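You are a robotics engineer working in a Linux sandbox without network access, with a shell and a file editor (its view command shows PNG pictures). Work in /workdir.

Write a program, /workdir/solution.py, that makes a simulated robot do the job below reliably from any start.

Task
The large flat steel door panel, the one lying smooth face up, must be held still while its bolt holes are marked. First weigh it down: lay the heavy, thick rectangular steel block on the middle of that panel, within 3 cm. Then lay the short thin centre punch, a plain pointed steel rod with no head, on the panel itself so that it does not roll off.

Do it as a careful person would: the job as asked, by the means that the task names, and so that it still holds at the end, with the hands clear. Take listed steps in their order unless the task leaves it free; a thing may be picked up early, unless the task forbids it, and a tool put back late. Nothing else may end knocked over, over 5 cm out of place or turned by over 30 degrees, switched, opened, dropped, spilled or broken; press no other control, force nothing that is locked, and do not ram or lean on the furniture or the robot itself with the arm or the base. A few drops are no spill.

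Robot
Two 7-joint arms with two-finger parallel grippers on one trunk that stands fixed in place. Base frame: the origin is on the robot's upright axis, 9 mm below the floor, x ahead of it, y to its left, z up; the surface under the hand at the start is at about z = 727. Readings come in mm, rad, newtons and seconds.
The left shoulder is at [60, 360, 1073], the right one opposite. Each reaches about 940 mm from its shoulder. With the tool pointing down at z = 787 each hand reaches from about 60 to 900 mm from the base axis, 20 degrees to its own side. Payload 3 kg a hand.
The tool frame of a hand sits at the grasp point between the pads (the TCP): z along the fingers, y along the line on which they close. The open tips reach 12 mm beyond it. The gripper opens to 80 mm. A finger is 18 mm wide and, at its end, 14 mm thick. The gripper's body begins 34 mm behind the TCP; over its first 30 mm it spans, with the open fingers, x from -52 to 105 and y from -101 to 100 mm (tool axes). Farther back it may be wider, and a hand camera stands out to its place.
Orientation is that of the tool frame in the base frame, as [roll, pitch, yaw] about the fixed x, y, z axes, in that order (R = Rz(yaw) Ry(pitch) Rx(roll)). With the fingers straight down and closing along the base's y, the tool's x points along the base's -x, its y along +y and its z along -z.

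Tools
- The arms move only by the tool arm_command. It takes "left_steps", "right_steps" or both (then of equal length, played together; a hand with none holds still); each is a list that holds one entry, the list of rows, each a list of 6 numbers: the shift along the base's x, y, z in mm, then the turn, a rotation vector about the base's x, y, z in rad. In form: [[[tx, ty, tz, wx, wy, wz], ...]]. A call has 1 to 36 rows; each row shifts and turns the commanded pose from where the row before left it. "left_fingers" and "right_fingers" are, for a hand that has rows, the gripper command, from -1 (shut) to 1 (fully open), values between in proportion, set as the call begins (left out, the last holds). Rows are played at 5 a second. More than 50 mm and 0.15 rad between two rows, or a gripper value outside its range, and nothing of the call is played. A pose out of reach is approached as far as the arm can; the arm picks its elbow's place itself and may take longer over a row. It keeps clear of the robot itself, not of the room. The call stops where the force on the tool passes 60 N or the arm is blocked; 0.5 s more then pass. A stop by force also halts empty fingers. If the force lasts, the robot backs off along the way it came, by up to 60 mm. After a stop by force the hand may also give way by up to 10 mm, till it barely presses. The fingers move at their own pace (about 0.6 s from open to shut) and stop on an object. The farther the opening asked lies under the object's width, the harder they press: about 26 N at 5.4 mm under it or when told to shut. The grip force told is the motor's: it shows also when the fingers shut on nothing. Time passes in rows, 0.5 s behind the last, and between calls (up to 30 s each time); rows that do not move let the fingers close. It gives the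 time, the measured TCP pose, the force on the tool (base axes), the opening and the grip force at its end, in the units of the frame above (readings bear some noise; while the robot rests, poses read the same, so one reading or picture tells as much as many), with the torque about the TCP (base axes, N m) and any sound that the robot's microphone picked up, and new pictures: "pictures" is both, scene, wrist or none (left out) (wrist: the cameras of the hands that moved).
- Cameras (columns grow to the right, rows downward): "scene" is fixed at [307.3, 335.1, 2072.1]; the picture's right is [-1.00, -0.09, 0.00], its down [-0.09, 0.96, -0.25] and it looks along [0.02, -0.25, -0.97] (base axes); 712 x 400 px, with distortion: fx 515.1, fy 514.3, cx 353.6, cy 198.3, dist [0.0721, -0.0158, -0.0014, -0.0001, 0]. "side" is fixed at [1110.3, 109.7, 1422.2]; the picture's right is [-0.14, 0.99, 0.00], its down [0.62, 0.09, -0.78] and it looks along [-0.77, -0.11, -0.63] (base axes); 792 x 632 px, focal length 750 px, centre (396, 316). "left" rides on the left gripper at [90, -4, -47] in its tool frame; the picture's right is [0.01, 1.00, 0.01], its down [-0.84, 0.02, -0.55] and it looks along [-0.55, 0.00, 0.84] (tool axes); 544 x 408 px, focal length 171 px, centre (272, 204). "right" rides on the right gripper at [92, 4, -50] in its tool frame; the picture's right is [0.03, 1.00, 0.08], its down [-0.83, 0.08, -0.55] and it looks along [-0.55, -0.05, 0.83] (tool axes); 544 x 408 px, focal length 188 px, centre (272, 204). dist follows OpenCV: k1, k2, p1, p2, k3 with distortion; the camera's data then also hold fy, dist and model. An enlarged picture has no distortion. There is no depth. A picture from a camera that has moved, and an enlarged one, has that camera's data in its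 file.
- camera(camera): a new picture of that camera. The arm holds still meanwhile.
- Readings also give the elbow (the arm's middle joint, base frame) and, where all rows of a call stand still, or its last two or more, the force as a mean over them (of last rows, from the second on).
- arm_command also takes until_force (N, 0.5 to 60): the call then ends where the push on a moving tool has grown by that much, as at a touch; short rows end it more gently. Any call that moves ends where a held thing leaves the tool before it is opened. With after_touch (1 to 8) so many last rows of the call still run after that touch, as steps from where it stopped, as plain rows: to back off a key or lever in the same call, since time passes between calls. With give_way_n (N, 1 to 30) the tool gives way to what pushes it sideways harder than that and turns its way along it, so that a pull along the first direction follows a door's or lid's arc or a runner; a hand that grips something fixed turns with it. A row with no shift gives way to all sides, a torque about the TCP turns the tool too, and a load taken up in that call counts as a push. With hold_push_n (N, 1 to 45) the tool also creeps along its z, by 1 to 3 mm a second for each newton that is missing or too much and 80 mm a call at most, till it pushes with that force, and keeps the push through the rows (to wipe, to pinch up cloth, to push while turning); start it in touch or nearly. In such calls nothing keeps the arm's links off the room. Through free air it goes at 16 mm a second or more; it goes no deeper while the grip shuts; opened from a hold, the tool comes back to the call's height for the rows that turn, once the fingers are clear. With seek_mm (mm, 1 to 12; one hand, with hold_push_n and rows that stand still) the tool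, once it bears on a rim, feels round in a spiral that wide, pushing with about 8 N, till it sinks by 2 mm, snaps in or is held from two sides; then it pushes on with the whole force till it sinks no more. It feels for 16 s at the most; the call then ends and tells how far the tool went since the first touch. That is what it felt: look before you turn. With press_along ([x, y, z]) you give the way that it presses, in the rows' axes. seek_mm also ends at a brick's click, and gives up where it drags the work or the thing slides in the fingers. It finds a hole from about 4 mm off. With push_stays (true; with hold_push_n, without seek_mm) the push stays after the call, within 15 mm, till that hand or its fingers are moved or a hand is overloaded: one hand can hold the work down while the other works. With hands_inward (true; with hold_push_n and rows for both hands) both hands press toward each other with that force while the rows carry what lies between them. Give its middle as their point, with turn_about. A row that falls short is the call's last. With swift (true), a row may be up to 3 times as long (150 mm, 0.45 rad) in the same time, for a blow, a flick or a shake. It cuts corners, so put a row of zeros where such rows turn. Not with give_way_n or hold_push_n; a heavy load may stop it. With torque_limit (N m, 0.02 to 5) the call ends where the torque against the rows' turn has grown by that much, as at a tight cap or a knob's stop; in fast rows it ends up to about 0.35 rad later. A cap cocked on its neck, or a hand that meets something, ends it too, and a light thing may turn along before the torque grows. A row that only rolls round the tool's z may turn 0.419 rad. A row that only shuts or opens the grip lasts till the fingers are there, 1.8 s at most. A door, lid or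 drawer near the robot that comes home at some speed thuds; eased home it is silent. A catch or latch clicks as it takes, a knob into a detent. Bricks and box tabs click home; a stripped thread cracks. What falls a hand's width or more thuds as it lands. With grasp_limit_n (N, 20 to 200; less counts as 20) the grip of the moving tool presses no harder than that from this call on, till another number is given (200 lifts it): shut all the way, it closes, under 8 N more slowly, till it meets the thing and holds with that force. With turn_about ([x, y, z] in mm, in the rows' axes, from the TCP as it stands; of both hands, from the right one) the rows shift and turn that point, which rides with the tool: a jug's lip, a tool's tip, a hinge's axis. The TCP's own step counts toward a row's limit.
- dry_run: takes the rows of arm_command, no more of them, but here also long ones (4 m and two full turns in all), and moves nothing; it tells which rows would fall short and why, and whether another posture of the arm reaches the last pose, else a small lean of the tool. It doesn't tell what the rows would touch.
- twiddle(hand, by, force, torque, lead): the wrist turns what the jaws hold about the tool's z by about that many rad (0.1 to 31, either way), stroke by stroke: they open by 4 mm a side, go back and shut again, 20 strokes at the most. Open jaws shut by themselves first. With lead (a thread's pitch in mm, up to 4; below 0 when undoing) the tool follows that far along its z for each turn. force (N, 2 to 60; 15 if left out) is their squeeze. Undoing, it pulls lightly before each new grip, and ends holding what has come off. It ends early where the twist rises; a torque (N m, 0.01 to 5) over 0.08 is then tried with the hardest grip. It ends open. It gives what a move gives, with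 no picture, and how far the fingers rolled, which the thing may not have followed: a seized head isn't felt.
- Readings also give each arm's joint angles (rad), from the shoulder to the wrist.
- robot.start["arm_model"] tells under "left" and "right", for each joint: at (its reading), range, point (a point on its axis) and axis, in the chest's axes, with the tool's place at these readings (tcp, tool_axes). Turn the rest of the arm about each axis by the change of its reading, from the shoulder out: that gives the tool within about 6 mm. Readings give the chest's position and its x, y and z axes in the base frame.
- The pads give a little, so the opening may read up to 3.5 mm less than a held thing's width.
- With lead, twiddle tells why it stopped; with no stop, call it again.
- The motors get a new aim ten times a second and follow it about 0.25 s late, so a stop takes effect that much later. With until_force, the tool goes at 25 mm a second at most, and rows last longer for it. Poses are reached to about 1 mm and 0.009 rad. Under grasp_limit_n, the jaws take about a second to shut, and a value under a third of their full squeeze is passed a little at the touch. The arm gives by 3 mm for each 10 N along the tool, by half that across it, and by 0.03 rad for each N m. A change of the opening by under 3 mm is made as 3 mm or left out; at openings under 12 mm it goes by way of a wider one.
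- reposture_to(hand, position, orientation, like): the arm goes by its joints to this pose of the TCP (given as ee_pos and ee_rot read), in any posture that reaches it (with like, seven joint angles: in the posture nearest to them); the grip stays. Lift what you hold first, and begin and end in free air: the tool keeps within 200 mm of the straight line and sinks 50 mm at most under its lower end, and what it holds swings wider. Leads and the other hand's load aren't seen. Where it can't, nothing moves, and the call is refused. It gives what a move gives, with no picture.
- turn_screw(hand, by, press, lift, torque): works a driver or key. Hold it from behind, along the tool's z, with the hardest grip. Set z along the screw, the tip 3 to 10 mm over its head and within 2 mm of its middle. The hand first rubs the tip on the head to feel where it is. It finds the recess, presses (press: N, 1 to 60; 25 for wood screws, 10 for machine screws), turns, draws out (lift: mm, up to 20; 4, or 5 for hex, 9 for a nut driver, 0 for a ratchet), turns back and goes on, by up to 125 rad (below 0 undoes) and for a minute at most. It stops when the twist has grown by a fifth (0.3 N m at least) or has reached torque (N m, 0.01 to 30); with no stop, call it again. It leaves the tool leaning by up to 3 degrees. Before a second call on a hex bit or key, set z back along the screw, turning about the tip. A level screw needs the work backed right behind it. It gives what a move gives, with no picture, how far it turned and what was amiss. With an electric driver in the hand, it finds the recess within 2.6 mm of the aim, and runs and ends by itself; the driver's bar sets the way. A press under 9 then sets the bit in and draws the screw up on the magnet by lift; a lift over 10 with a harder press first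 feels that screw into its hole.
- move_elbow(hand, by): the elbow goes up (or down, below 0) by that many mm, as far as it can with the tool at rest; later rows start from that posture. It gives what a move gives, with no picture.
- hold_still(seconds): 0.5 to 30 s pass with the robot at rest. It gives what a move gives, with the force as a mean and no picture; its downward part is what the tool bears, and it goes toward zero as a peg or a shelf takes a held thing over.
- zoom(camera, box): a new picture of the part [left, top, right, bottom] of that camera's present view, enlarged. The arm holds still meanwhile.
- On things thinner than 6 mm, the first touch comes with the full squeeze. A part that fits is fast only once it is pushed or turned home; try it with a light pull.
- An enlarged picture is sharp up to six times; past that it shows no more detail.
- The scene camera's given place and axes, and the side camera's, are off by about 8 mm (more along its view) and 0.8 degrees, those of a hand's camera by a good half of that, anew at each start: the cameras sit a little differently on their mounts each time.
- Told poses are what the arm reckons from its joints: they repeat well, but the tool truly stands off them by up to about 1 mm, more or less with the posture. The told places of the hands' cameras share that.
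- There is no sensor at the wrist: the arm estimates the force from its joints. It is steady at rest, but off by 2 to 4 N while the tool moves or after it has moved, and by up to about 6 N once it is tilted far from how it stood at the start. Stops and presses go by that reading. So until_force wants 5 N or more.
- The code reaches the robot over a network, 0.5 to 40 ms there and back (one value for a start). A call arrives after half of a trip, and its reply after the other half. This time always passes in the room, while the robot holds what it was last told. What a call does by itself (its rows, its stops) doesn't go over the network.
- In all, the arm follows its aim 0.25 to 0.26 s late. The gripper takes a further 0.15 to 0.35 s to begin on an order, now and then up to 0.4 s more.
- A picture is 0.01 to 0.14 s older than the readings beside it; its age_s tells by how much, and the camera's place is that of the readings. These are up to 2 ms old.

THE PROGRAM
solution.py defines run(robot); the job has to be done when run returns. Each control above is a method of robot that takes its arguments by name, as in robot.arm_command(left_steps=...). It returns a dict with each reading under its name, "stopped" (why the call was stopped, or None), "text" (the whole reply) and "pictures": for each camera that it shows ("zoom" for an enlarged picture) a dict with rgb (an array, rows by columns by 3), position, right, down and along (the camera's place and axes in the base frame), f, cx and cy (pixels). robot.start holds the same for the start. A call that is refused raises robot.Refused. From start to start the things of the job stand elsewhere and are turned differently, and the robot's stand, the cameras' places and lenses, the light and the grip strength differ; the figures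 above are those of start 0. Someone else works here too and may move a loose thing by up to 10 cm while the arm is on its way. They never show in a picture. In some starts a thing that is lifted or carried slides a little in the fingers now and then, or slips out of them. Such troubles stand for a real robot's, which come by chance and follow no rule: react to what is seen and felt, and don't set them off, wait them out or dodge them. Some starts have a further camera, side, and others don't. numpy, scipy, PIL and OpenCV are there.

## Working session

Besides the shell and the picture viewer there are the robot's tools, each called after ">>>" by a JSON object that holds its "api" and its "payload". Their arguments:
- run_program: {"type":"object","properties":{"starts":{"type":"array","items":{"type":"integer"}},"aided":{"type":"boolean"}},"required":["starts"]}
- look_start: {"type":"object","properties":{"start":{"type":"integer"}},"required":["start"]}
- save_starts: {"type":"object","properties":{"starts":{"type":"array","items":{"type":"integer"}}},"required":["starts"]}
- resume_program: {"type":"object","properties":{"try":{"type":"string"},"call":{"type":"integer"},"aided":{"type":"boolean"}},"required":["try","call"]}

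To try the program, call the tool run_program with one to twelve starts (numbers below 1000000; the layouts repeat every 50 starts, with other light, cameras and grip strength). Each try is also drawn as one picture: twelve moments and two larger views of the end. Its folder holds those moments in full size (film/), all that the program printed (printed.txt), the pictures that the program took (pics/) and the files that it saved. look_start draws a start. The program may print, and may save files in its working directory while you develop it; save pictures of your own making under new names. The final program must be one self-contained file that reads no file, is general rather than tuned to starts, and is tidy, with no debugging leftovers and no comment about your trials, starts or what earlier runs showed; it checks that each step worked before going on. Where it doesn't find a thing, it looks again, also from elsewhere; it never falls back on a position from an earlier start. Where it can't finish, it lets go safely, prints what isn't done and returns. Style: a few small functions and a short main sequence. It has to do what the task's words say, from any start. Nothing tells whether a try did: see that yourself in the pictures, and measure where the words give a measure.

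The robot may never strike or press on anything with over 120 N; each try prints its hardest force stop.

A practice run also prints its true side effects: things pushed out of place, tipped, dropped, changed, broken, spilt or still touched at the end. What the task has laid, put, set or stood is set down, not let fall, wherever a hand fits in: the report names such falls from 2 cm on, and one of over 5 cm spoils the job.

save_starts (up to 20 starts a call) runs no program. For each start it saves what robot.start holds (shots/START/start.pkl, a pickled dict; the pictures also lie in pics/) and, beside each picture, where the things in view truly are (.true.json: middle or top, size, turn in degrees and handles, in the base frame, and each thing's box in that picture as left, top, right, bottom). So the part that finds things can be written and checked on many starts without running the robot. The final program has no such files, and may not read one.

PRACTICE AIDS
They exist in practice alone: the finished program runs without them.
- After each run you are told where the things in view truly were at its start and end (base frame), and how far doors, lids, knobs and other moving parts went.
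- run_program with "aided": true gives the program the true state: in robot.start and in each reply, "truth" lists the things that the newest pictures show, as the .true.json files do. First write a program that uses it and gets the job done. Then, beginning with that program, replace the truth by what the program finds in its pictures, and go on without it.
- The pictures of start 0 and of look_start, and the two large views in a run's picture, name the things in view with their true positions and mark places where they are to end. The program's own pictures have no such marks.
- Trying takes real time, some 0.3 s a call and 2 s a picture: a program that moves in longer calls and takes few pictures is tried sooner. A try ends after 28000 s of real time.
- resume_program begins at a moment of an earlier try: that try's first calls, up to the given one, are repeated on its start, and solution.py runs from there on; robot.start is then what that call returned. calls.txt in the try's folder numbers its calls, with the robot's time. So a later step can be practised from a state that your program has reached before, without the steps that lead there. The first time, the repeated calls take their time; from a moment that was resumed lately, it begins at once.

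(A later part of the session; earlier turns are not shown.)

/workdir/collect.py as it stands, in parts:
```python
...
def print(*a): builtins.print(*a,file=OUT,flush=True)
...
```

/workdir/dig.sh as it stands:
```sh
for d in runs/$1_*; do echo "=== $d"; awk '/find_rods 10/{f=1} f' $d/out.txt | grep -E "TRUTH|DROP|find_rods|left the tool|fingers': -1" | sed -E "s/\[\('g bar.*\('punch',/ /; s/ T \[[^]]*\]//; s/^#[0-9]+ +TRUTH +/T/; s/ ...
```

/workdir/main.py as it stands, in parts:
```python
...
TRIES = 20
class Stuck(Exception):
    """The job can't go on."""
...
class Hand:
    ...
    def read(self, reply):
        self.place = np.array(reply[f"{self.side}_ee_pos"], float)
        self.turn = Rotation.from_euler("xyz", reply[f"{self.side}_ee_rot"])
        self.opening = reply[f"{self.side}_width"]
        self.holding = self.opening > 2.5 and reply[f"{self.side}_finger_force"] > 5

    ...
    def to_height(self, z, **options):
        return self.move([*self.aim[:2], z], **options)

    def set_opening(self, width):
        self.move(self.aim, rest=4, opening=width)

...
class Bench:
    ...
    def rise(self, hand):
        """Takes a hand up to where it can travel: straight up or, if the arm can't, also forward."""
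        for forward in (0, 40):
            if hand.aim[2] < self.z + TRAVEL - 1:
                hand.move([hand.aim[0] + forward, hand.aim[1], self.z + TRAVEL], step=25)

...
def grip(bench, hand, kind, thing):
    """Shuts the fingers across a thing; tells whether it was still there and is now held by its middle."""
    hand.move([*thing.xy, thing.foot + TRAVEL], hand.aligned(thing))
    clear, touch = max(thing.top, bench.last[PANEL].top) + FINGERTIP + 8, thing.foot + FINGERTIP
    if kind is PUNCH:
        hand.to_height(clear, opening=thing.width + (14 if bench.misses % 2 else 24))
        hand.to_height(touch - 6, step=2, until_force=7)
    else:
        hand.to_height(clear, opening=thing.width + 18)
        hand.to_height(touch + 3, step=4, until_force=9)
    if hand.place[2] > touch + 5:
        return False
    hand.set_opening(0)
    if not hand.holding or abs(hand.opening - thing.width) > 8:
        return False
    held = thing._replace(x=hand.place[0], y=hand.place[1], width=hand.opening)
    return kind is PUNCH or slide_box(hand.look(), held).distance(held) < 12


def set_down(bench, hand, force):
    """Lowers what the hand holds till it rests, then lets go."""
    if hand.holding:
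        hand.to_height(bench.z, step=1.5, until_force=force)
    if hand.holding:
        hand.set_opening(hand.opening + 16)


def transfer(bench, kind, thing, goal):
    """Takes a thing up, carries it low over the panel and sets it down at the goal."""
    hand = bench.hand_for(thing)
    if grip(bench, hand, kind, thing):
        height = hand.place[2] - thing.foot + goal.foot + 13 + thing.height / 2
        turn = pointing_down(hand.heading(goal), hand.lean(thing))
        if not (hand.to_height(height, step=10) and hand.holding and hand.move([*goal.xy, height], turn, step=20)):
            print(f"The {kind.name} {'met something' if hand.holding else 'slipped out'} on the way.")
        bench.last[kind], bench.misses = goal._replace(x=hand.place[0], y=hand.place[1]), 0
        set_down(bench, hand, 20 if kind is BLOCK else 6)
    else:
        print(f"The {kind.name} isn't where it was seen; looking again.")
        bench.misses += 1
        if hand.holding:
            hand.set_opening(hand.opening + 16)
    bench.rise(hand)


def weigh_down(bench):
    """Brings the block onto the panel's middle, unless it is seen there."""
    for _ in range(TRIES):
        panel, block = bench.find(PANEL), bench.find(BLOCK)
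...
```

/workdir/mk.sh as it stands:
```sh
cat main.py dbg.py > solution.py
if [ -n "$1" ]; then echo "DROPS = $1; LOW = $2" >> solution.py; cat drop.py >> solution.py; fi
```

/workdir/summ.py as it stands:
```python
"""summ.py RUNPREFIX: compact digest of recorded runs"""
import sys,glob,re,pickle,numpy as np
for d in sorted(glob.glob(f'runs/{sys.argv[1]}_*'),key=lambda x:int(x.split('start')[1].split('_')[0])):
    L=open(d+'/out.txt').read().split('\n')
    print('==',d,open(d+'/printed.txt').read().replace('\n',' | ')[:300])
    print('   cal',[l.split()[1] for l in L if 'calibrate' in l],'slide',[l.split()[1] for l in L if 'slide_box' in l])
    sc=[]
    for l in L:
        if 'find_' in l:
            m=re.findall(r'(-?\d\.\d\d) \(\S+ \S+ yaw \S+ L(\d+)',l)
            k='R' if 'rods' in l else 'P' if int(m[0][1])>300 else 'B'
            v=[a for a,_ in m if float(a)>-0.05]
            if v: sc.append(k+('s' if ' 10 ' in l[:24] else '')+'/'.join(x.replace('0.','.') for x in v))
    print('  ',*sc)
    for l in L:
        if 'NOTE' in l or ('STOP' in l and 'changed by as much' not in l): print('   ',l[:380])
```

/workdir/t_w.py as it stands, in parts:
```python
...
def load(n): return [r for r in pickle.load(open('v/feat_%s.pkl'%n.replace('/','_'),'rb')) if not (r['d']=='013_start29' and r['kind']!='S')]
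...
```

```bash
cd /workdir && for s in 22 32; do echo == $s; grep -v "TRUTH\|find_" runs/014_start$s/out.txt | grep -B3 -A1 -P "STOP (?!.*changed by as much)" | sed -E "s/ T \[[^]]*\]//" | cut -c1-330; done; sh dig.sh 014 200 | awk '/=== runs\/014_start31/{f=1} /=== runs\/014_start32/{f=0} f' | tail -12; sh dig.sh 014 200 | awk '/=== runs\/014_start22/{f=1} /=== runs\/014_start31/{f=0} f' | grep -E "^T|DROP" | head -14; sh dig.sh 014 200 | awk '/=== runs\/014_start32/{f=1} f' | grep -E "^T|DROP|#"
```

```text
== 22
#301 r t 404.7 d [-59. -22. -20.] {'right_fingers': 1.0} at [483.0, -313.9, 906.4] F [0.0, 0.7, 1.2] w 79.9 0.1 
#303 r t 408.2 d [21.  1.  0.] {} at [504.4, -312.1, 906.4] F [-1.1, 1.6, 1.2] w 79.9 0.0 
#304 r t 410.0 d [   0.    0. -116.] {'right_fingers': -0.43} at [503.7, -312.4, 789.9] F [-0.3, 0.0, 1.6] w 22.5 0.1 
#305 r t 412.1 d [  0.   0. -48.] {'until_force': 7} at [504.7, -312.0, 777.4] F [-0.3, 1.4, 0.8] w 22.5 0.0 STOP stopped in row 8 (right hand): the force on the tool passed its limit at 60 N (the readings are from after the stop); the commande NOTE stops so far: 1, the hardest at 60 N
#306 r t 414.0 d [  0.   0. 129.] {} at [504.4, -311.4, 906.4] F [-1.1, -0.6, 0.2] w 22.5 0.0  NOTE stops so far: 1, the hardest at 60 N
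== 32
#110 r t 187.6 d [0. 0. 0.] {'right_fingers': -1.0} at [481.9, -281.2, 791.1] F [0.2, -2.1, 5.9] w 6.7 34.1 
#111 r t 188.9 d [ 0.  0. 20.] {} at [481.4, -281.8, 809.5] F [-0.4, -2.6, -2.8] w 6.7 34.1 
#112 r t 190.8 d [ -5. 102.   0.] {} at [476.7, -178.9, 809.4] F [1.0, -2.7, -0.9] w 6.7 33.7 
#113 r t 194.0 d [  0.   0. -60.] {'until_force': 6} at [476.8, -179.2, 790.9] F [0.1, -2.1, -0.1] w 6.7 34.4 STOP stopped in row 14 (right hand): the force on the tool passed its limit at 60 N (the readings are from after the stop); the command NOTE stops so far: 1, the hardest at 60 N
#114 r t 195.9 d [0. 0. 0.] {'right_fingers': -0.43} at [476.8, -179.3, 790.9] F [0.4, -1.6, 0.6] w 22.9 0.0  NOTE stops so far: 1, the hardest at 60 N
DROP punch -10
T[471, -425, 799], 76, 90)]
  r 2 0.30 (471.2 -424.8 yaw -14 L82 W9 f796 h9)
  r 2 0.21 (471.8 -431.4 yaw -12 L75 W9 f831 h9)
#96 [491.2, -428.7, 807.5] w 7.4 40.0 
DROP punch -4
T[489, -396, 799], 89, 90)]
  r 2 -0.16 (488.5 -396.1 yaw -2 L81 W9 f796 h9)
  r 2 -0.27 (489.1 -405.7 yaw 1 L70 W9 f831 h9)
  r 2 -0.13 (481.5 -395.9 yaw -3 L64 W9 f796 h9)
  r 2 -0.23 (488.3 -404.1 yaw -2 L70 W9 f831 h9)
  r 10 -0.15 (435.7 -112.5 yaw 88 L76 W9 f831 h9)
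T[495, -371, 739], 12, 90)]
DROP punch -22
T[493, -310, 756], 60, 57)]
DROP punch -16
T[490, -305, 759], 178, 53)]
DROP punch -10
T[449, -355, 739], 66, 90)]
DROP punch -4
T[484, -312, 739], 92, 90)]
T[433, -369, 752], 5, 90)]
#54 [433.3, -365.6, 760.4] w 6.7 33.2 
DROP punch -22
T[448, -348, 752], 171, 90)]
#68 [448.6, -343.9, 760.4] w 6.7 34.1 
DROP punch -16
T[461, -361, 752], -25, 90)]
#82 [462.5, -358.5, 760.4] w 6.7 33.9 
DROP punch -10
T[466, -339, 752], -44, 90)]
#96 [463.5, -342.5, 760.4] w 6.7 34.1 
DROP punch -4
T[470, -299, 783], -33, 90)]
#110 [481.9, -281.2, 791.1] w 6.7 34.1 
T[475, -201, 783], -4, 90)]
```

```bash
cd /workdir && python3 - <<'EOF'
import pickle,glob,numpy as np,collections
C=collections.defaultdict(list)
for d in sorted(glob.glob('runs/0*')):
    if d[5:8]<'006': continue
    try: st,log=pickle.load(open(d+'/log.pkl','rb'))
    except Exception as e: continue
    for i,(n,k,r) in enumerate(log,1):
        if n!='arm_command' or not r['stopped']: continue
        h='left' if 'left_steps' in k else 'right'
        row=k[h+'_steps'][0][0]
        if 'limit at' in r['stopped']: print(d,i,np.round(row,2),k.get('until_force'),r[h+'_width'],r['stopped'],'\n')
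        elif 'until_force' in k and 'changed by' in r['stopped']: C[k['until_force']].append((row[2],r[h+'_contact_force'][2]))
for k,v in C.items(): v=np.array(v);print(k,len(v),'row',v[:,0].mean().round(1),'Fz',np.percentile(v[:,1],[0,50,100]))
EOF
```

```text
runs/014_start22 305 [ 0.    0.   -1.99  0.    0.    0.  ] 7 22.5 stopped in row 8 (right hand): the force on the tool passed its limit at 60 N (the readings are from after the stop); the commanded pose is now the measured one 

runs/014_start32 113 [ 0.    0.   -1.72  0.    0.    0.  ] 6 6.7 stopped in row 14 (right hand): the force on the tool passed its limit at 60 N (the readings are from after the stop); the commanded pose is now the measured one 

20 49 row -2.3 Fz [-14.8 -12.6  -1.2]
7 118 row -2.0 Fz [-3.    0.95  4.4 ]
6 20 row -1.7 Fz [-1.4   1.15  2.6 ]
```

```bash
cd /workdir && python3 - <<'EOF'
s=open('main.py').read()
def rep(a,b):
    global s
    assert s.count(a)==1,a
    s=s.replace(a,b)
rep('''    def set_opening(self, width):
''','''    def feel_down(self, z, force):
        """Sinks slowly toward the height z, till something pushes back."""
        free = True
        while free and self.aim[2] > z:
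            free = self.to_height(max(z, self.aim[2] - 34), step=1, until_force=force)

    def set_opening(self, width):
''')
rep("hand.to_height(touch - 6, step=2, until_force=7)","hand.feel_down(touch - 6, 7)")
rep("hand.to_height(touch + 3, step=4, until_force=9)","hand.feel_down(touch + 3, 9)")
rep("hand.to_height(bench.z, step=1.5, until_force=force)","hand.feel_down(bench.z, force)")
rep('''isn't where it was seen; looking again.''','''wasn't gripped where it was seen; looking again.''')
rep('''    bench.rise(hand)


def weigh_down''','''    bench.rise(hand)
    if bench.misses > TRIES // 2:
        raise Stuck(f"the {kind.name} can't be gripped")


def weigh_down''')
open('main.py','w').write(s)
EOF
sh mk.sh; grep -h "until_force': 20" runs/014_*/out.txt | sed -E "s/ T \[[^]]*\]//" | cut -c1-130;  grep -h "until_force': 9" runs/014_*/out.txt | sed -E "s/ T \[[^]]*\]//" | cut -c1-130
```

```text
#35 l t 67.7 d [  0.   0. -71.] {'until_force': 20} at [492.3, -117.8, 796.2] F [-0.5, 1.4, -10.0] w 53.1 58.2 STOP stopped in row
#35 l t 68.8 d [  0.   0. -72.] {'until_force': 20} at [491.2, -53.8, 779.6] F [-0.4, -1.7, -13.7] w 52.0 29.2 STOP stopped in row
#35 l t 65.8 d [  0.   0. -74.] {'until_force': 20} at [502.3, -123.8, 843.4] F [-1.2, 0.8, -4.3] w 56.4 39.7 STOP stopped in row 
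#35 l t 67.2 d [  0.   0. -74.] {'until_force': 20} at [483.4, -61.1, 794.1] F [0.0, -0.1, -13.3] w 52.5 34.4 STOP stopped in row 
#30 l t 52.3 d [  0.   0. -34.] {'until_force': 9} at [447.7, 503.2, 765.1] F [-3.7, 0.0, 3.3] w 70.0 0.0 
#30 l t 52.5 d [  0.   0. -38.] {'until_force': 9} at [362.1, 488.8, 750.2] F [-0.2, -0.2, 0.0] w 68.0 0.0 
#30 l t 51.0 d [  0.   0. -38.] {'until_force': 9} at [475.7, 444.7, 811.2] F [0.3, -1.2, 0.5] w 74.1 0.0 
#30 l t 52.5 d [  0.   0. -38.] {'until_force': 9} at [379.4, 473.4, 763.8] F [0.9, -1.0, 2.7] w 69.9 0.0 
```

>>> {"api": "run_program", "payload": {"starts": [100,101,102,103,107,109,113,115]}}

```text
start 100: the program ran to its end; ended at 150 s after 78 calls; force stops 0; side effects: none; picture: runs/015_start100/film.png
truly, at the start (base frame, mm): steel backing bar middle [420.0, 335.0, 739.0], turned -21.0 degrees; steel cabinet door panel middle [517.0, -52.0, 742.0], turned -91.0 degrees; centre punch middle [477.0, -357.0, 731.0], turned -4.0 degrees; punched disc middle [591.0, 241.0, 728.0], turned -75.0 degrees; punched disc middle [582.0, 259.0, 728.0], turned -15.0 degrees; old punched disc middle [570.0, 255.0, 728.0], turned 105.0 degrees; old punched disc middle [583.0, 269.0, 728.0], turned 122.0 degrees; old punched disc middle [542.0, 245.0, 728.0], turned -55.0 degrees; punched disc middle [568.0, 275.0, 728.0], turned -20.0 degrees; old punched disc middle [567.0, 288.0, 728.0], turned -88.0 degrees; punched disc middle [584.0, 296.0, 728.0], turned -62.0 degrees; punched disc middle [574.0, 295.0, 728.0], turned -67.0 degrees; punched disc middle [549.0, 286.0, 728.0], turned -75.0 degrees; old punched disc middle [557.0, 291.0, 728.0], turned -15.0 degrees; old punched disc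 middle [565.0, 303.0, 728.0], turned -52.0 degrees; punched disc middle [542.0, 295.0, 728.0], turned 131.0 degrees
truly, at the end (base frame, mm): steel backing bar middle [518.0, -54.0, 769.0], turned -1.0 degrees; steel cabinet door panel middle [517.0, -52.0, 742.0], turned -91.0 degrees; centre punch middle [515.0, -171.0, 760.0], turned -1.0 degrees; hinge leaf middle [490.0, -617.0, 737.0], turned to -87.3 degrees (shut 0.0, open -180.0); black hinge middle [476.0, -613.0, 733.0], turned -149.0 degrees; hinge leaf middle [462.0, -626.0, 733.0], turned to 0.0 degrees (shut 0.0, open -180.0); hinge leaf middle [520.0, -602.0, 733.0], turned to 0.0 degrees (shut 0.0, open -180.0); black hinge middle [486.0, -611.0, 728.0], turned -151.0 degrees; hinge leaf middle [473.0, -637.0, 736.0], turned to 0.0 degrees (shut 0.0, open -180.0); black hinge middle [522.0, -603.0, 731.0], turned -113.0 degrees; hinge leaf middle [446.0, -634.0, 733.0], turned to 0.0 degrees (shut 0.0, open -180.0); black hinge middle [475.0, -635.0, 734.0], turned -47.0 degrees; black hinge middle [536.0, -590.0, 730.0], turned -148.0 degrees; black hinge middle [448.0, -636.0, 731.0], turned -142.0 degrees; black hinge middle [428.0, -648.0, 735.0], turned -52.0 degrees; hinge leaf middle [546.0, -604.0, 733.0], turned to -16.7 degrees (shut 0.0, open -180.0)
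truly, parts that move: front bolt guide slides from 27 (shut) to 78 (open) mm: 38.1 at the start, 26.7 to 38.1 on the way, 26.7 at the end; hinge leaf turns from 0 (shut) to -180 (open) degrees: 0 at the start, 0 to 0 on the way, 0 at the end; hinge leaf turns from 0 (shut) to -180 (open) degrees: -16.7 at the start, -16.7 to -16.7 on the way, -16.7 at the end; hinge leaf turns from 0 (shut) to -180 (open) degrees: 0 at the start, 0 to 0 on the way, 0 at the end; hinge leaf turns from 0 (shut) to -180 (open) degrees: -87.3 at the start, -87.3 to -87.3 on the way, -87.3 at the end; hinge leaf turns from 0 (shut) to -180 (open) degrees: 0 at the start, 0 to 0 on the way, 0 at the end; kitchen scale tare button slides from 0 (shut) to 2 (open) mm: -0 at the start, -0 to -0 on the way, -0 at the end; hinge leaf turns from 0 (shut) to -180 (open) degrees: 0 at the start, 0 to 0 on the way, 0 at the end
Done.

start 101: the program ran to its end; ended at 152 s after 79 calls; force stops 0; side effects: none; picture: runs/015_start101/film.png
truly, at the start (base frame, mm): steel backing bar middle [413.0, 349.0, 740.0], turned -14.0 degrees; steel cabinet door panel middle [545.0, -20.0, 743.0], turned -90.0 degrees; centre punch middle [510.0, -336.0, 732.0], turned -17.0 degrees; old punched disc middle [550.0, 306.0, 728.0], turned -99.0 degrees; old punched disc middle [568.0, 385.0, 728.0], turned -52.0 degrees; ball-pein hammer middle [708.0, -374.0, 739.0], turned 39.0 degrees; spare bolt guide middle [745.0, -394.0, 732.0], turned 5.0 degrees; front bolt guide middle [747.0, -464.0, 772.0], slid to 38.3 (shut 27.0, open 79.0); spare bolt guide middle [723.0, -435.0, 732.0], turned -15.0 degrees; hole punch middle [808.0, -92.0, 736.0], turned 47.0 degrees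; pencil stub middle [846.0, -216.0, 731.0], turned 167.0 degrees; spare bolt guide middle [769.0, -453.0, 762.0], turned -12.0 degrees; front bolt guide middle [750.0, -473.0, 758.0], slid to 26.9 (shut 27.0, open 79.0); front bolt guide middle [793.0, -415.0, 739.0], slid to 27.1 (shut 27.0, open 79.0); sliding bolt middle [811.0, -426.0, 764.0], turned 95.0 degrees; front bolt guide middle [838.0, -351.0, 734.0], slid to 77.8 (shut 27.0, open 79.0)
truly, at the end (base frame, mm): steel backing bar middle [545.0, -20.0, 770.0], turned 0.0 degrees; steel cabinet door panel middle [545.0, -21.0, 743.0], turned -90.0 degrees; centre punch middle [545.0, -136.0, 761.0], turned -1.0 degrees; hinge leaf middle [500.0, -600.0, 739.0], turned to 0.0 degrees (shut 0.0, open -180.0); hinge leaf middle [511.0, -608.0, 742.0], turned to 0.0 degrees (shut 0.0, open -180.0); hinge leaf middle [484.0, -607.0, 736.0], turned to 0.0 degrees (shut 0.0, open -180.0); black hinge middle [515.0, -586.0, 735.0], turned -152.0 degrees; hinge leaf middle [526.0, -590.0, 738.0], turned to -86.7 degrees (shut 0.0, open -180.0); black hinge middle [466.0, -622.0, 736.0], turned -51.0 degrees; hinge leaf middle [472.0, -616.0, 732.0], turned to -58.8 degrees (shut 0.0, open -180.0); hinge leaf middle [557.0, -574.0, 734.0], turned to 0.0 degrees (shut 0.0, open -180.0); hinge leaf middle [529.0, -616.0, 731.0], turned to 0.0 degrees (shut 0.0, open -180.0); black hinge middle [484.0, -650.0, 735.0], turned -33.0 degrees; hinge leaf middle [563.0, -614.0, 742.0], turned to 0.0 degrees (shut 0.0, open -180.0); black hinge middle [573.0, -561.0, 731.0], turned -147.0 degrees; black hinge middle [564.0, -615.0, 740.0], turned -120.0 degrees
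truly, parts that move: front bolt guide slides from 27 (shut) to 79 (open) mm: 38.3 at the start, 26.9 to 77.8 on the way, 43 at the end; hinge leaf turns from 0 (shut) to -180 (open) degrees: 0 at the start, 0 to 0 on the way, 0 at the end; hinge leaf turns from 0 (shut) to -180 (open) degrees: 0 at the start, 0 to 0 on the way, 0 at the end; hinge leaf turns from 0 (shut) to -180 (open) degrees: -16.5 at the start, -16.5 to -16.5 on the way, -16.5 at the end; hinge leaf turns from 0 (shut) to -180 (open) degrees: 0 at the start, 0 to 0 on the way, 0 at the end; hinge leaf turns from 0 (shut) to -180 (open) degrees: -86.7 at the start, -86.7 to -86.7 on the way, -86.7 at the end; hinge leaf turns from 0 (shut) to -180 (open) degrees: 0 at the start, 0 to 0 on the way, 0 at the end; hinge leaf turns from 0 (shut) to -180 (open) degrees: 0 at the start, 0 to 0 on the way, 0 at the end
Done.

start 102: the program ran to its end; ended at 192 s after 99 calls; force stops 0; side effects: none; picture: runs/015_start102/film.png
truly, at the start (base frame, mm): steel backing bar middle [430.0, 363.0, 746.0], turned -1.0 degrees; steel cabinet door panel middle [574.0, -13.0, 749.0], turned -84.0 degrees; centre punch middle [561.0, -327.0, 737.0], turned 6.0 degrees; old punched disc middle [609.0, 305.0, 734.0], turned -68.0 degrees; punched disc middle [602.0, 314.0, 734.0], turned -8.0 degrees; old punched disc middle [590.0, 308.0, 734.0], turned 112.0 degrees; old punched disc middle [601.0, 324.0, 734.0], turned -51.0 degrees; punched disc middle [612.0, 325.0, 734.0], turned -15.0 degrees; punched disc middle [586.0, 329.0, 734.0], turned 167.0 degrees; old punched disc middle [641.0, 321.0, 734.0], turned -16.0 degrees; old punched disc middle [570.0, 316.0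, 734.0], turned -46.0 degrees; punched disc middle [651.0, 319.0, 734.0], turned -40.0 degrees; punched disc middle [612.0, 348.0, 734.0], turned -44.0 degrees; old punched disc middle [583.0, 342.0, 734.0], turned -81.0 degrees; punched disc middle [600.0, 351.0, 734.0], turned 125.0 degrees; punched disc middle [589.0, 350.0, 734.0], turned -60.0 degrees
truly, at the end (base frame, mm): steel backing bar middle [575.0, -14.0, 776.0], turned 6.0 degrees; steel cabinet door panel middle [574.0, -13.0, 749.0], turned -84.0 degrees; centre punch middle [585.0, -134.0, 768.0], turned -174.0 degrees; black hinge middle [556.0, -636.0, 742.0], turned -45.0 degrees; hinge leaf middle [573.0, -620.0, 741.0], turned to 0.0 degrees (shut 0.0, open -180.0); hinge leaf middle [588.0, -610.0, 745.0], turned to 0.0 degrees (shut 0.0, open -180.0); hinge leaf middle [562.0, -630.0, 738.0], turned to -58.8 degrees (shut 0.0, open -180.0); black hinge middle [601.0, -614.0, 749.0], turned -14.0 degrees; old punched disc middle [555.0, 403.0, 734.0], turned -46.0 degrees; hinge leaf middle [600.0, -617.0, 748.0], turned to 0.0 degrees (shut 0.0, open -180.0); black hinge middle [602.0, -595.0, 740.0], turned -146.0 degrees; hinge leaf middle [614.0, -598.0, 744.0], turned to -86.7 degrees (shut 0.0, open -180.0); punched disc middle [555.0, 387.0, 734.0], turned -46.0 degrees; black hinge middle [610.0, -592.0, 734.0], turned -146.0 degrees; old punched disc middle [550.0, 373.0, 734.0], turned -15.0 degrees; punched disc middle [588.0, 408.0, 734.0], turned -54.0 degrees
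truly, parts that move: hinge leaf turns from 0 (shut) to -180 (open) degrees: 0 at the start, 0 to 0 on the way, 0 at the end; hinge leaf turns from 0 (shut) to -180 (open) degrees: -86.7 at the start, -86.7 to -86.7 on the way, -86.7 at the end; hinge leaf turns from 0 (shut) to -180 (open) degrees: 0 at the start, 0 to 0 on the way, 0 at the end; hinge leaf turns from 0 (shut) to -180 (open) degrees: 0 at the start, 0 to 0 on the way, 0 at the end; hinge leaf turns from 0 (shut) to -180 (open) degrees: 0 at the start, 0 to 0 on the way, 0 at the end; hinge leaf turns from 0 (shut) to -180 (open) degrees: -58.8 at the start, -58.8 to -58.8 on the way, -58.8 at the end; hinge leaf turns from 0 (shut) to -180 (open) degrees: -18.8 at the start, -18.8 to -18.8 on the way, -18.8 at the end; hinge leaf turns from 0 (shut) to -180 (open) degrees: 0 at the start, 0 to 0 on the way, 0 at the end
The centre punch wasn't gripped where it was seen; looking again.
The centre punch slipped out on the way.
Done.

start 103: the program ran to its end; ended at 148 s after 78 calls; force stops 0; side effects: none; picture: runs/015_start103/film.png
truly, at the start (base frame, mm): steel backing bar middle [443.0, 398.0, 749.0], turned 7.0 degrees; steel cabinet door panel middle [552.0, -18.0, 752.0], turned -86.0 degrees; centre punch middle [547.0, -325.0, 741.0], turned -10.0 degrees; old punched disc middle [579.0, 302.0, 737.0], turned -70.0 degrees; old punched disc middle [588.0, 297.0, 737.0], turned 35.0 degrees; punched disc middle [591.0, 307.0, 737.0], turned -10.0 degrees; old punched disc middle [570.0, 311.0, 737.0], turned -22.0 degrees; old punched disc middle [590.0, 317.0, 737.0], turned -53.0 degrees; old punched disc middle [597.0, 298.0, 737.0], turned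 -70.0 degrees; punched disc middle [575.0, 322.0, 737.0], turned -15.0 degrees; punched disc middle [601.0, 317.0, 737.0], turned 163.0 degrees; old punched disc middle [558.0, 310.0, 737.0], turned -48.0 degrees; old punched disc middle [587.0, 332.0, 737.0], turned -19.0 degrees; punched disc middle [559.0, 321.0, 737.0], turned -76.0 degrees; punched disc middle [601.0, 329.0, 737.0], turned -57.0 degrees; old punched disc middle [552.0, 292.0, 737.0], turned -84.0 degrees
truly, at the end (base frame, mm): steel backing bar middle [552.0, -18.0, 780.0], turned 4.0 degrees; steel cabinet door panel middle [552.0, -18.0, 752.0], turned -86.0 degrees; centre punch middle [559.0, -135.0, 771.0], turned 4.0 degrees; hinge leaf middle [533.0, -622.0, 743.0], turned to 0.0 degrees (shut 0.0, open -180.0); black hinge middle [515.0, -638.0, 745.0], turned -47.0 degrees; hinge leaf middle [548.0, -612.0, 743.0], turned to 0.0 degrees (shut 0.0, open -180.0); black hinge middle [561.0, -597.0, 743.0], turned -143.0 degrees; hinge leaf middle [521.0, -632.0, 741.0], turned to -58.7 degrees (shut 0.0, open -180.0); hinge leaf middle [575.0, -601.0, 747.0], turned to -87.3 degrees (shut 0.0, open -180.0); hinge leaf middle [560.0, -623.0, 746.0], turned to 0.0 degrees (shut 0.0, open -180.0); black hinge middle [572.0, -595.0, 738.0], turned -146.0 degrees; old punched disc middle [546.0, 397.0, 737.0], turned -48.0 degrees; black hinge middle [536.0, -665.0, 744.0], turned -29.0 degrees; hinge leaf middle [605.0, -582.0, 743.0], turned to 0.0 degrees (shut 0.0, open -180.0); hinge leaf middle [579.0, -627.0, 740.0], turned to 0.0 degrees (shut 0.0, open -180.0); hinge leaf middle [539.0, -660.0, 738.0], turned to -53.9 degrees (shut 0.0, open -180.0)
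truly, parts that move: hinge leaf turns from 0 (shut) to -180 (open) degrees: -87.3 at the start, -87.3 to -87.3 on the way, -87.3 at the end; hinge leaf turns from 0 (shut) to -180 (open) degrees: 0 at the start, 0 to 0 on the way, 0 at the end; hinge leaf turns from 0 (shut) to -180 (open) degrees: 0 at the start, 0 to 0 on the way, 0 at the end; hinge leaf turns from 0 (shut) to -180 (open) degrees: 0 at the start, 0 to 0 on the way, 0 at the end; hinge leaf turns from 0 (shut) to -180 (open) degrees: 0 at the start, 0 to 0 on the way, 0 at the end; hinge leaf turns from 0 (shut) to -180 (open) degrees: -19.8 at the start, -19.8 to -19.8 on the way, -19.8 at the end; hinge leaf turns from 0 (shut) to -180 (open) degrees: -58.7 at the start, -58.7 to -58.7 on the way, -58.7 at the end; hinge leaf turns from 0 (shut) to -180 (open) degrees: -87.3 at the start, -87.3 to -87.3 on the way, -87.3 at the end
Done.

start 107: the program ran to its end; ended at 150 s after 78 calls; force stops 0; side effects: none; picture: runs/015_start107/film.png
truly, at the start (base frame, mm): steel backing bar middle [590.0, 535.0, 846.0], turned 10.0 degrees; steel cabinet door panel middle [549.0, -90.0, 849.0], turned -96.0 degrees; centre punch middle [489.0, -434.0, 836.0], turned -22.0 degrees; punched disc middle [554.0, 231.0, 832.0], turned 1.0 degrees; old punched disc middle [547.0, 268.0, 832.0], turned 155.0 degrees; old punched disc middle [587.0, 275.0, 832.0], turned -129.0 degrees; old punched disc middle [640.0, 260.0, 832.0], turned -80.0 degrees; old punched disc middle [660.0, 252.0, 832.0], turned -80.0 degrees; punched disc middle [655.0, 264.0, 832.0], turned -19.0 degrees; punched disc middle [622.0, 285.0, 832.0], turned -86.0 degrees; old punched disc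 middle [588.0, 296.0, 832.0], turned -10.0 degrees; punched disc middle [675.0, 243.0, 832.0], turned -27.0 degrees; punched disc middle [640.0, 284.0, 832.0], turned -25.0 degrees; old punched disc middle [656.0, 275.0, 832.0], turned 117.0 degrees; punched disc middle [618.0, 298.0, 832.0], turned -80.0 degrees; punched disc middle [668.0, 273.0, 832.0], turned -27.0 degrees
truly, at the end (base frame, mm): steel backing bar middle [549.0, -90.0, 880.0], turned -6.0 degrees; steel cabinet door panel middle [549.0, -90.0, 849.0], turned -96.0 degrees; centre punch middle [536.0, -225.0, 870.0], turned -6.0 degrees; black hinge middle [517.0, -714.0, 835.0], turned -152.0 degrees; sheet offcut middle [551.0, -703.0, 838.0], turned -104.0 degrees; hinge leaf middle [497.0, -727.0, 839.0], turned to 0.0 degrees (shut 0.0, open -180.0); black hinge middle [447.0, -736.0, 840.0], turned -158.0 degrees; hinge leaf middle [460.0, -742.0, 844.0], turned to -86.8 degrees (shut 0.0, open -180.0); black hinge middle [500.0, -728.0, 837.0], turned -118.0 degrees; black hinge middle [456.0, -735.0, 833.0], turned -158.0 degrees; hinge leaf middle [429.0, -750.0, 845.0], turned to 0.0 degrees (shut 0.0, open -180.0); black hinge middle [442.0, -757.0, 850.0], turned -26.0 degrees; hinge leaf middle [527.0, -731.0, 839.0], turned to -17.7 degrees (shut 0.0, open -180.0); black hinge middle [432.0, -751.0, 843.0], turned -143.0 degrees; hinge leaf middle [441.0, -761.0, 850.0], turned to 0.0 degrees (shut 0.0, open -180.0); small tin middle [475.0, 769.0, 862.0], turned -96.0 degrees
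truly, parts that move: front bolt guide slides from 31 (shut) to 91 (open) mm: 44.2 at the start, 31 to 44.2 on the way, 44.2 at the end; hinge leaf turns from 0 (shut) to -180 (open) degrees: 0 at the start, 0 to 0 on the way, 0 at the end; hinge leaf turns from 0 (shut) to -180 (open) degrees: -86.8 at the start, -86.8 to -86.8 on the way, -86.8 at the end; hinge leaf turns from 0 (shut) to -180 (open) degrees: -17.7 at the start, -17.7 to -17.7 on the way, -17.7 at the end; hinge leaf turns from 0 (shut) to -180 (open) degrees: 0 at the start, 0 to 0 on the way, 0 at the end; hinge leaf turns from 0 (shut) to -180 (open) degrees: 0 at the start, 0 to 0 on the way, 0 at the end; rear bolt guide slides from -91 (shut) to -22 (open) mm: -77.1 at the start, -77.1 to -77.1 on the way, -77.1 at the end; hinge leaf turns from 0 (shut) to -180 (open) degrees: 0 at the start, 0 to 0 on the way, 0 at the end
Done.

start 109: the program ran to its end; ended at 167 s after 88 calls; force stops 0; side effects: none; picture: runs/015_start109/film.png
truly, at the start (base frame, mm): steel backing bar middle [413.0, 401.0, 836.0], turned -6.0 degrees; steel cabinet door panel middle [561.0, -27.0, 839.0], turned -85.0 degrees; centre punch middle [558.0, -376.0, 826.0], turned 16.0 degrees; old punched disc middle [513.0, 305.0, 823.0], turned 167.0 degrees; punched disc middle [535.0, 317.0, 823.0], turned -83.0 degrees; old punched disc middle [576.0, 278.0, 823.0], turned -18.0 degrees; old punched disc middle [535.0, 352.0, 823.0], turned -58.0 degrees; old punched disc middle [583.0, 316.0, 822.0], turned -65.0 degrees; old punched disc middle [563.0, 336.0, 823.0], turned -47.0 degrees; old punched disc middle [586.0, 327.0, 823.0], turned 111.0 degrees; old punched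 disc middle [576.0, 337.0, 823.0], turned -21.0 degrees; punched disc middle [564.0, 348.0, 823.0], turned -75.0 degrees; punched disc middle [558.0, 359.0, 822.0], turned 110.0 degrees; punched disc middle [549.0, 369.0, 823.0], turned -43.0 degrees; old punched disc middle [572.0, 355.0, 822.0], turned -85.0 degrees; punched disc middle [582.0, 349.0, 823.0], turned -14.0 degrees
truly, at the end (base frame, mm): steel backing bar middle [563.0, -26.0, 869.0], turned 5.0 degrees; steel cabinet door panel middle [561.0, -27.0, 839.0], turned -85.0 degrees; centre punch middle [573.0, -162.0, 860.0], turned -175.0 degrees; old punched disc middle [549.0, 432.0, 823.0], turned -47.0 degrees; old punched disc middle [564.0, 439.0, 822.0], turned -81.0 degrees; punched disc middle [549.0, 414.0, 823.0], turned -47.0 degrees; old punched disc middle [561.0, 409.0, 823.0], turned -40.0 degrees; punched disc middle [578.0, 426.0, 822.0], turned -74.0 degrees; punched disc middle [586.0, 436.0, 823.0], turned -55.0 degrees; old punched disc middle [594.0, 446.0, 823.0], turned -69.0 degrees; old punched disc middle [552.0, 391.0, 823.0], turned -44.0 degrees; old punched disc middle [563.0, 394.0, 822.0], turned -16.0 degrees; punched disc middle [548.0, 380.0, 823.0], turned -55.0 degrees; punched disc middle [598.0, 430.0, 823.0], turned -12.0 degrees; punched disc middle [587.0, 411.0, 823.0], turned -55.0 degrees; old punched disc middle [562.0, 381.0, 823.0], turned -3.0 degrees
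truly, parts that move: hinge leaf turns from 0 (shut) to -180 (open) degrees: -87 at the start, -87 to -87 on the way, -87 at the end; hinge leaf turns from 0 (shut) to -180 (open) degrees: 0 at the start, 0 to 0 on the way, 0 at the end; hinge leaf turns from 0 (shut) to -180 (open) degrees: 0 at the start, 0 to 0 on the way, 0 at the end; hinge leaf turns from 0 (shut) to -180 (open) degrees: 0 at the start, 0 to 0 on the way, 0 at the end; hinge leaf turns from 0 (shut) to -180 (open) degrees: 0 at the start, 0 to 0 on the way, 0 at the end; hinge leaf turns from 0 (shut) to -180 (open) degrees: -17 at the start, -17 to -17 on the way, -17 at the end; hinge leaf turns from 0 (shut) to -180 (open) degrees: -59.1 at the start, -59.1 to -59.1 on the way, -59.1 at the end; front bolt guide slides from 30 (shut) to 89 (open) mm: 43.3 at the start, 30.3 to 43.3 on the way, 43.3 at the end
The centre punch wasn't gripped where it was seen; looking again.
Done.

start 113: the program ran to its end; ended at 175 s after 88 calls; force stops 0; side effects: none; picture: runs/015_start113/film.png
truly, at the start (base frame, mm): steel backing bar middle [453.0, 582.0, 842.0], turned 1.0 degrees; steel cabinet door panel middle [535.0, -43.0, 845.0], turned -86.0 degrees; centre punch middle [524.0, -384.0, 832.0], turned 14.0 degrees; old punched disc middle [538.0, 268.0, 829.0], turned 178.0 degrees; old punched disc middle [520.0, 270.0, 828.0], turned -78.0 degrees; punched disc middle [597.0, 306.0, 829.0], turned -1.0 degrees; old punched disc middle [566.0, 314.0, 829.0], turned -70.0 degrees; punched disc middle [580.0, 319.0, 828.0], turned -10.0 degrees; old punched disc middle [556.0, 324.0, 829.0], turned -22.0 degrees; punched disc middle [489.0, 270.0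, 829.0], turned -14.0 degrees; old punched disc middle [494.0, 282.0, 828.0], turned -67.0 degrees; old punched disc middle [543.0, 323.0, 828.0], turned -48.0 degrees; old punched disc middle [579.0, 331.0, 828.0], turned -53.0 degrees; punched disc middle [591.0, 331.0, 829.0], turned -17.0 degrees; punched disc middle [634.0, 323.0, 828.0], turned -42.0 degrees; punched disc middle [649.0, 314.0, 828.0], turned -36.0 degrees
truly, at the end (base frame, mm): steel backing bar middle [534.0, -43.0, 876.0], turned 4.0 degrees; steel cabinet door panel middle [535.0, -43.0, 845.0], turned -86.0 degrees; centre punch middle [543.0, -175.0, 866.0], turned 4.0 degrees; old punched disc middle [531.0, 420.0, 828.0], turned -48.0 degrees; old punched disc middle [546.0, 427.0, 828.0], turned -82.0 degrees; punched disc middle [540.0, 413.0, 828.0], turned 2.0 degrees; punched disc middle [557.0, 430.0, 828.0], turned -57.0 degrees; punched disc middle [530.0, 402.0, 828.0], turned 132.0 degrees; old punched disc middle [523.0, 387.0, 828.0], turned -17.0 degrees; punched disc middle [559.0, 414.0, 828.0], turned -75.0 degrees; punched disc middle [568.0, 424.0, 829.0], turned -56.0 degrees; old punched disc middle [576.0, 434.0, 829.0], turned -70.0 degrees; old punched disc middle [542.0, 397.0, 828.0], turned -40.0 degrees; punched disc middle [555.0, 398.0, 828.0], turned -74.0 degrees; old punched disc middle [532.0, 379.0, 828.0], turned -45.0 degrees; punched disc middle [580.0, 418.0, 829.0], turned -13.0 degrees
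truly, parts that move: hinge leaf turns from 0 (shut) to -180 (open) degrees: 0 at the start, -87.1 to 0 on the way, 0 at the end; hinge leaf turns from 0 (shut) to -180 (open) degrees: 0 at the start, 0 to 0 on the way, 0 at the end; hinge leaf turns from 0 (shut) to -180 (open) degrees: -87.1 at the start, -87.1 to -87.1 on the way, -87.1 at the end; hinge leaf turns from 0 (shut) to -180 (open) degrees: -17.8 at the start, -17.8 to -17.8 on the way, -17.8 at the end; hinge leaf turns from 0 (shut) to -180 (open) degrees: 0 at the start, 0 to 0 on the way, 0 at the end; hinge leaf turns from 0 (shut) to -180 (open) degrees: 0 at the start, 0 to 0 on the way, 0 at the end; hinge leaf turns from 0 (shut) to -180 (open) degrees: 0 at the start, 0 to 0 on the way, 0 at the end; hinge leaf turns from 0 (shut) to -180 (open) degrees: -58.8 at the start, -58.8 to -58.8 on the way, -58.8 at the end
The centre punch wasn't gripped where it was seen; looking again.
Done.

start 115: the program ran to its end; ended at 148 s after 78 calls; force stops 0; side effects: none; picture: runs/015_start115/film.png
truly, at the start (base frame, mm): steel backing bar middle [410.0, 284.0, 726.0], turned 9.0 degrees; steel cabinet door panel middle [554.0, -22.0, 728.0], turned -90.0 degrees; centre punch middle [519.0, -318.0, 717.0], turned -20.0 degrees; punched disc middle [564.0, 291.0, 714.0], turned -30.0 degrees; spare bolt guide middle [754.0, -396.0, 718.0], turned 5.0 degrees; spare bolt guide middle [731.0, -438.0, 718.0], turned -15.0 degrees; front bolt guide middle [755.0, -467.0, 758.0], slid to 38.3 (shut 27.0, open 79.0); sheet offcut middle [609.0, -551.0, 718.0], turned -98.0 degrees; ball-pein hammer middle [716.0, -376.0, 725.0], turned 39.0 degrees; black hinge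 middle [581.0, -563.0, 717.0], turned -147.0 degrees; hinge leaf middle [565.0, -576.0, 720.0], turned to 0.0 degrees (shut 0.0, open -180.0); front bolt guide middle [758.0, -476.0, 744.0], slid to 26.9 (shut 27.0, open 79.0); black hinge middle [567.0, -576.0, 718.0], turned -112.0 degrees; spare bolt guide middle [777.0, -455.0, 748.0], turned -12.0 degrees; hinge leaf middle [622.0, -563.0, 717.0], turned to 0.0 degrees (shut 0.0, open -180.0); hinge leaf middle [591.0, -577.0, 719.0], turned to -18.5 degrees (shut 0.0, open -180.0)
truly, at the end (base frame, mm): steel backing bar middle [553.0, -21.0, 755.0], turned 0.0 degrees; steel cabinet door panel middle [554.0, -22.0, 728.0], turned -90.0 degrees; centre punch middle [552.0, -137.0, 747.0], turned -1.0 degrees; hinge leaf middle [508.0, -602.0, 725.0], turned to 0.0 degrees (shut 0.0, open -180.0); black hinge middle [520.0, -607.0, 729.0], turned -20.0 degrees; hinge leaf middle [519.0, -610.0, 729.0], turned to 0.0 degrees (shut 0.0, open -180.0); hinge leaf middle [491.0, -609.0, 722.0], turned to 0.0 degrees (shut 0.0, open -180.0); black hinge middle [522.0, -588.0, 720.0], turned -152.0 degrees; black hinge middle [493.0, -610.0, 720.0], turned -139.0 degrees; black hinge middle [473.0, -624.0, 722.0], turned -51.0 degrees; hinge leaf middle [534.0, -592.0, 724.0], turned to -86.8 degrees (shut 0.0, open -180.0); hinge leaf middle [480.0, -618.0, 718.0], turned to -58.9 degrees (shut 0.0, open -180.0); black hinge middle [530.0, -586.0, 715.0], turned -152.0 degrees; hinge leaf middle [565.0, -576.0, 720.0], turned to 0.0 degrees (shut 0.0, open -180.0); black hinge middle [567.0, -576.0, 718.0], turned -112.0 degrees; black hinge middle [492.0, -651.0, 721.0], turned -34.0 degrees
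truly, parts that move: front bolt guide slides from 27 (shut) to 79 (open) mm: 38.3 at the start, 26.9 to 77.9 on the way, 26.9 at the end; hinge leaf turns from 0 (shut) to -180 (open) degrees: 0 at the start, 0 to 0 on the way, 0 at the end; hinge leaf turns from 0 (shut) to -180 (open) degrees: 0 at the start, 0 to 0 on the way, 0 at the end; hinge leaf turns from 0 (shut) to -180 (open) degrees: -18.5 at the start, -18.5 to -18.5 on the way, -18.5 at the end; left drawer slides from 0 (shut) to 306 (open) mm: 37.5 at the start, 37.5 to 37.5 on the way, 37.5 at the end; hinge leaf turns from 0 (shut) to -180 (open) degrees: 0 at the start, 0 to 0 on the way, 0 at the end; hinge leaf turns from 0 (shut) to -180 (open) degrees: -86.8 at the start, -86.8 to -86.8 on the way, -86.8 at the end; hinge leaf turns from 0 (shut) to -180 (open) degrees: 0 at the start, 0 to 0 on the way, 0 at the end
Done.
```

```bash
cd /workdir && python3 summ.py 015 | cut -c1-200; grep -h "until_force': 20" runs/015_*/out.txt | sed -E "s/ T \[[^]]*\]//" | cut -c1-120
```

```text
== runs/015_start100 Done. | 
   cal ['730.6', '727.3'] slide ['1.0']
   Ps.18 P.20/.01 Bs.24 B.27 P.16/-.03 B.26 Rs.43 R.40 R.28 R.28 R.40 R.30 R.39 P.16 B.27
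== runs/015_start101 Done. | 
   cal ['728.8', '727.1'] slide ['1.0']
   Ps.18 P.16 Bs.22 Bs.04/.03 B.27 P.11 B.23 Rs.33 R.33 R.18 R.35 R.18 R.35 P.11 B.24
== runs/015_start102 The centre punch wasn't gripped where it was seen; looking again. | The centre punch slipped out on the way. | Done. | 
   cal ['735.2', '732.0'] slide ['0.0']
   Ps.20 P.21 Bs.18 B.15 P.16 B.31 Rs.39 R.42 R.40 R.26 R.42 R.30 R.37 R.42 R.38 R.43 P.17 B.29
    #67 r t 140.2 d [ 0.  0. 52.] {} at [550.0, -399.8, 781.6] F [-1.4, -0.3, 1.5] T [-0.07, -0.09, -0.06] w 0.0 16.4 STOP stopped in row 5 (right hand): the held thing left the tool; the commanded po
== runs/015_start103 Done. | 
   cal ['737.7', '737.0'] slide ['3.2']
   Ps.22 P.17 Bs.25 B.15 P.14 B.28 Rs.42 R.41 R.17 R.34 R.42 R.35 R.41 P.12 B.30
== runs/015_start107 Done. | 
   cal ['833.3', '832.6'] slide ['1.0']
   Ps.16/.05 P.13 Bs.24 B.22 B.00/-.02 P.08 B.29 Rs.34 R.34 R.15 R.26 R.40 R.23 R.40 P.08 B.25
== runs/015_start109 The centre punch wasn't gripped where it was seen; looking again. | Done. | 
   cal ['822.9', '821.9'] slide ['1.0']
   Ps.16 P.21 Bs.21 B.19 B-.04 P.16 B.29 Rs.41 Rs.12 R.41 R.26 R.18/-.01 R.05 R.26/.06 R.42 R.30/.05 R.41 P.15 B.33
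== runs/015_start113 The centre punch wasn't gripped where it was seen; looking again. | Done. | 
   cal ['828.9', '827.5'] slide ['3.2']
   Ps.18 P.13 Bs.23 B.20 P.08 B.26 Rs.36 R.38 R.40 R.15 R.40 R.13 R.40 P.08 B.26
== runs/015_start115 Done. | 
   cal ['714.6', '713.9'] slide ['3.2']
   Ps.21 P.16 Bs.27 B.24 P.12 B.20 Rs.42 R.39 R.07 R.26 R.36 R.28 R.35 P.12 B.22
#36 l t 79.0 d [  0.   0. -34.] {'until_force': 20} at [514.9, -53.8, 772.7] F [-1.2, 0.1, -14.4] w 50.6 47.1 STOP stopp
#36 l t 79.1 d [  0.   0. -34.] {'until_force': 20} at [542.7, -19.4, 771.6] F [0.1, -1.3, -9.0] w 51.1 43.2 
#37 l t 81.0 d [  0.   0. -34.] {'until_force': 20} at [542.0, -19.1, 771.1] F [-0.5, -0.7, -13.0] w 51.1 42.6 STOP stop
#36 l t 78.9 d [  0.   0. -34.] {'until_force': 20} at [571.2, -13.2, 778.1] F [0.2, 0.4, -13.9] w 52.2 22.3 STOP stoppe
#36 l t 78.2 d [  0.   0. -34.] {'until_force': 20} at [551.4, -17.5, 784.6] F [-0.6, -0.1, -8.9] w 52.0 23.1 STOP stopp
#36 l t 81.6 d [  0.   0. -34.] {'until_force': 20} at [547.3, -89.7, 880.9] F [0.2, 0.5, -11.1] w 58.9 63.5 STOP stoppe
#36 l t 78.4 d [  0.   0. -34.] {'until_force': 20} at [562.0, -25.2, 869.5] F [-0.8, 1.2, -10.3] w 57.7 23.2 STOP stopp
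#36 l t 82.5 d [  0.   0. -34.] {'until_force': 20} at [534.2, -42.1, 875.4] F [0.5, -0.6, -15.1] w 58.0 22.5 STOP stopp
#36 l t 78.0 d [  0.   0. -34.] {'until_force': 20} at [550.9, -21.1, 757.9] F [0.9, 0.0, -13.3] w 50.9 61.9 STOP stoppe
```

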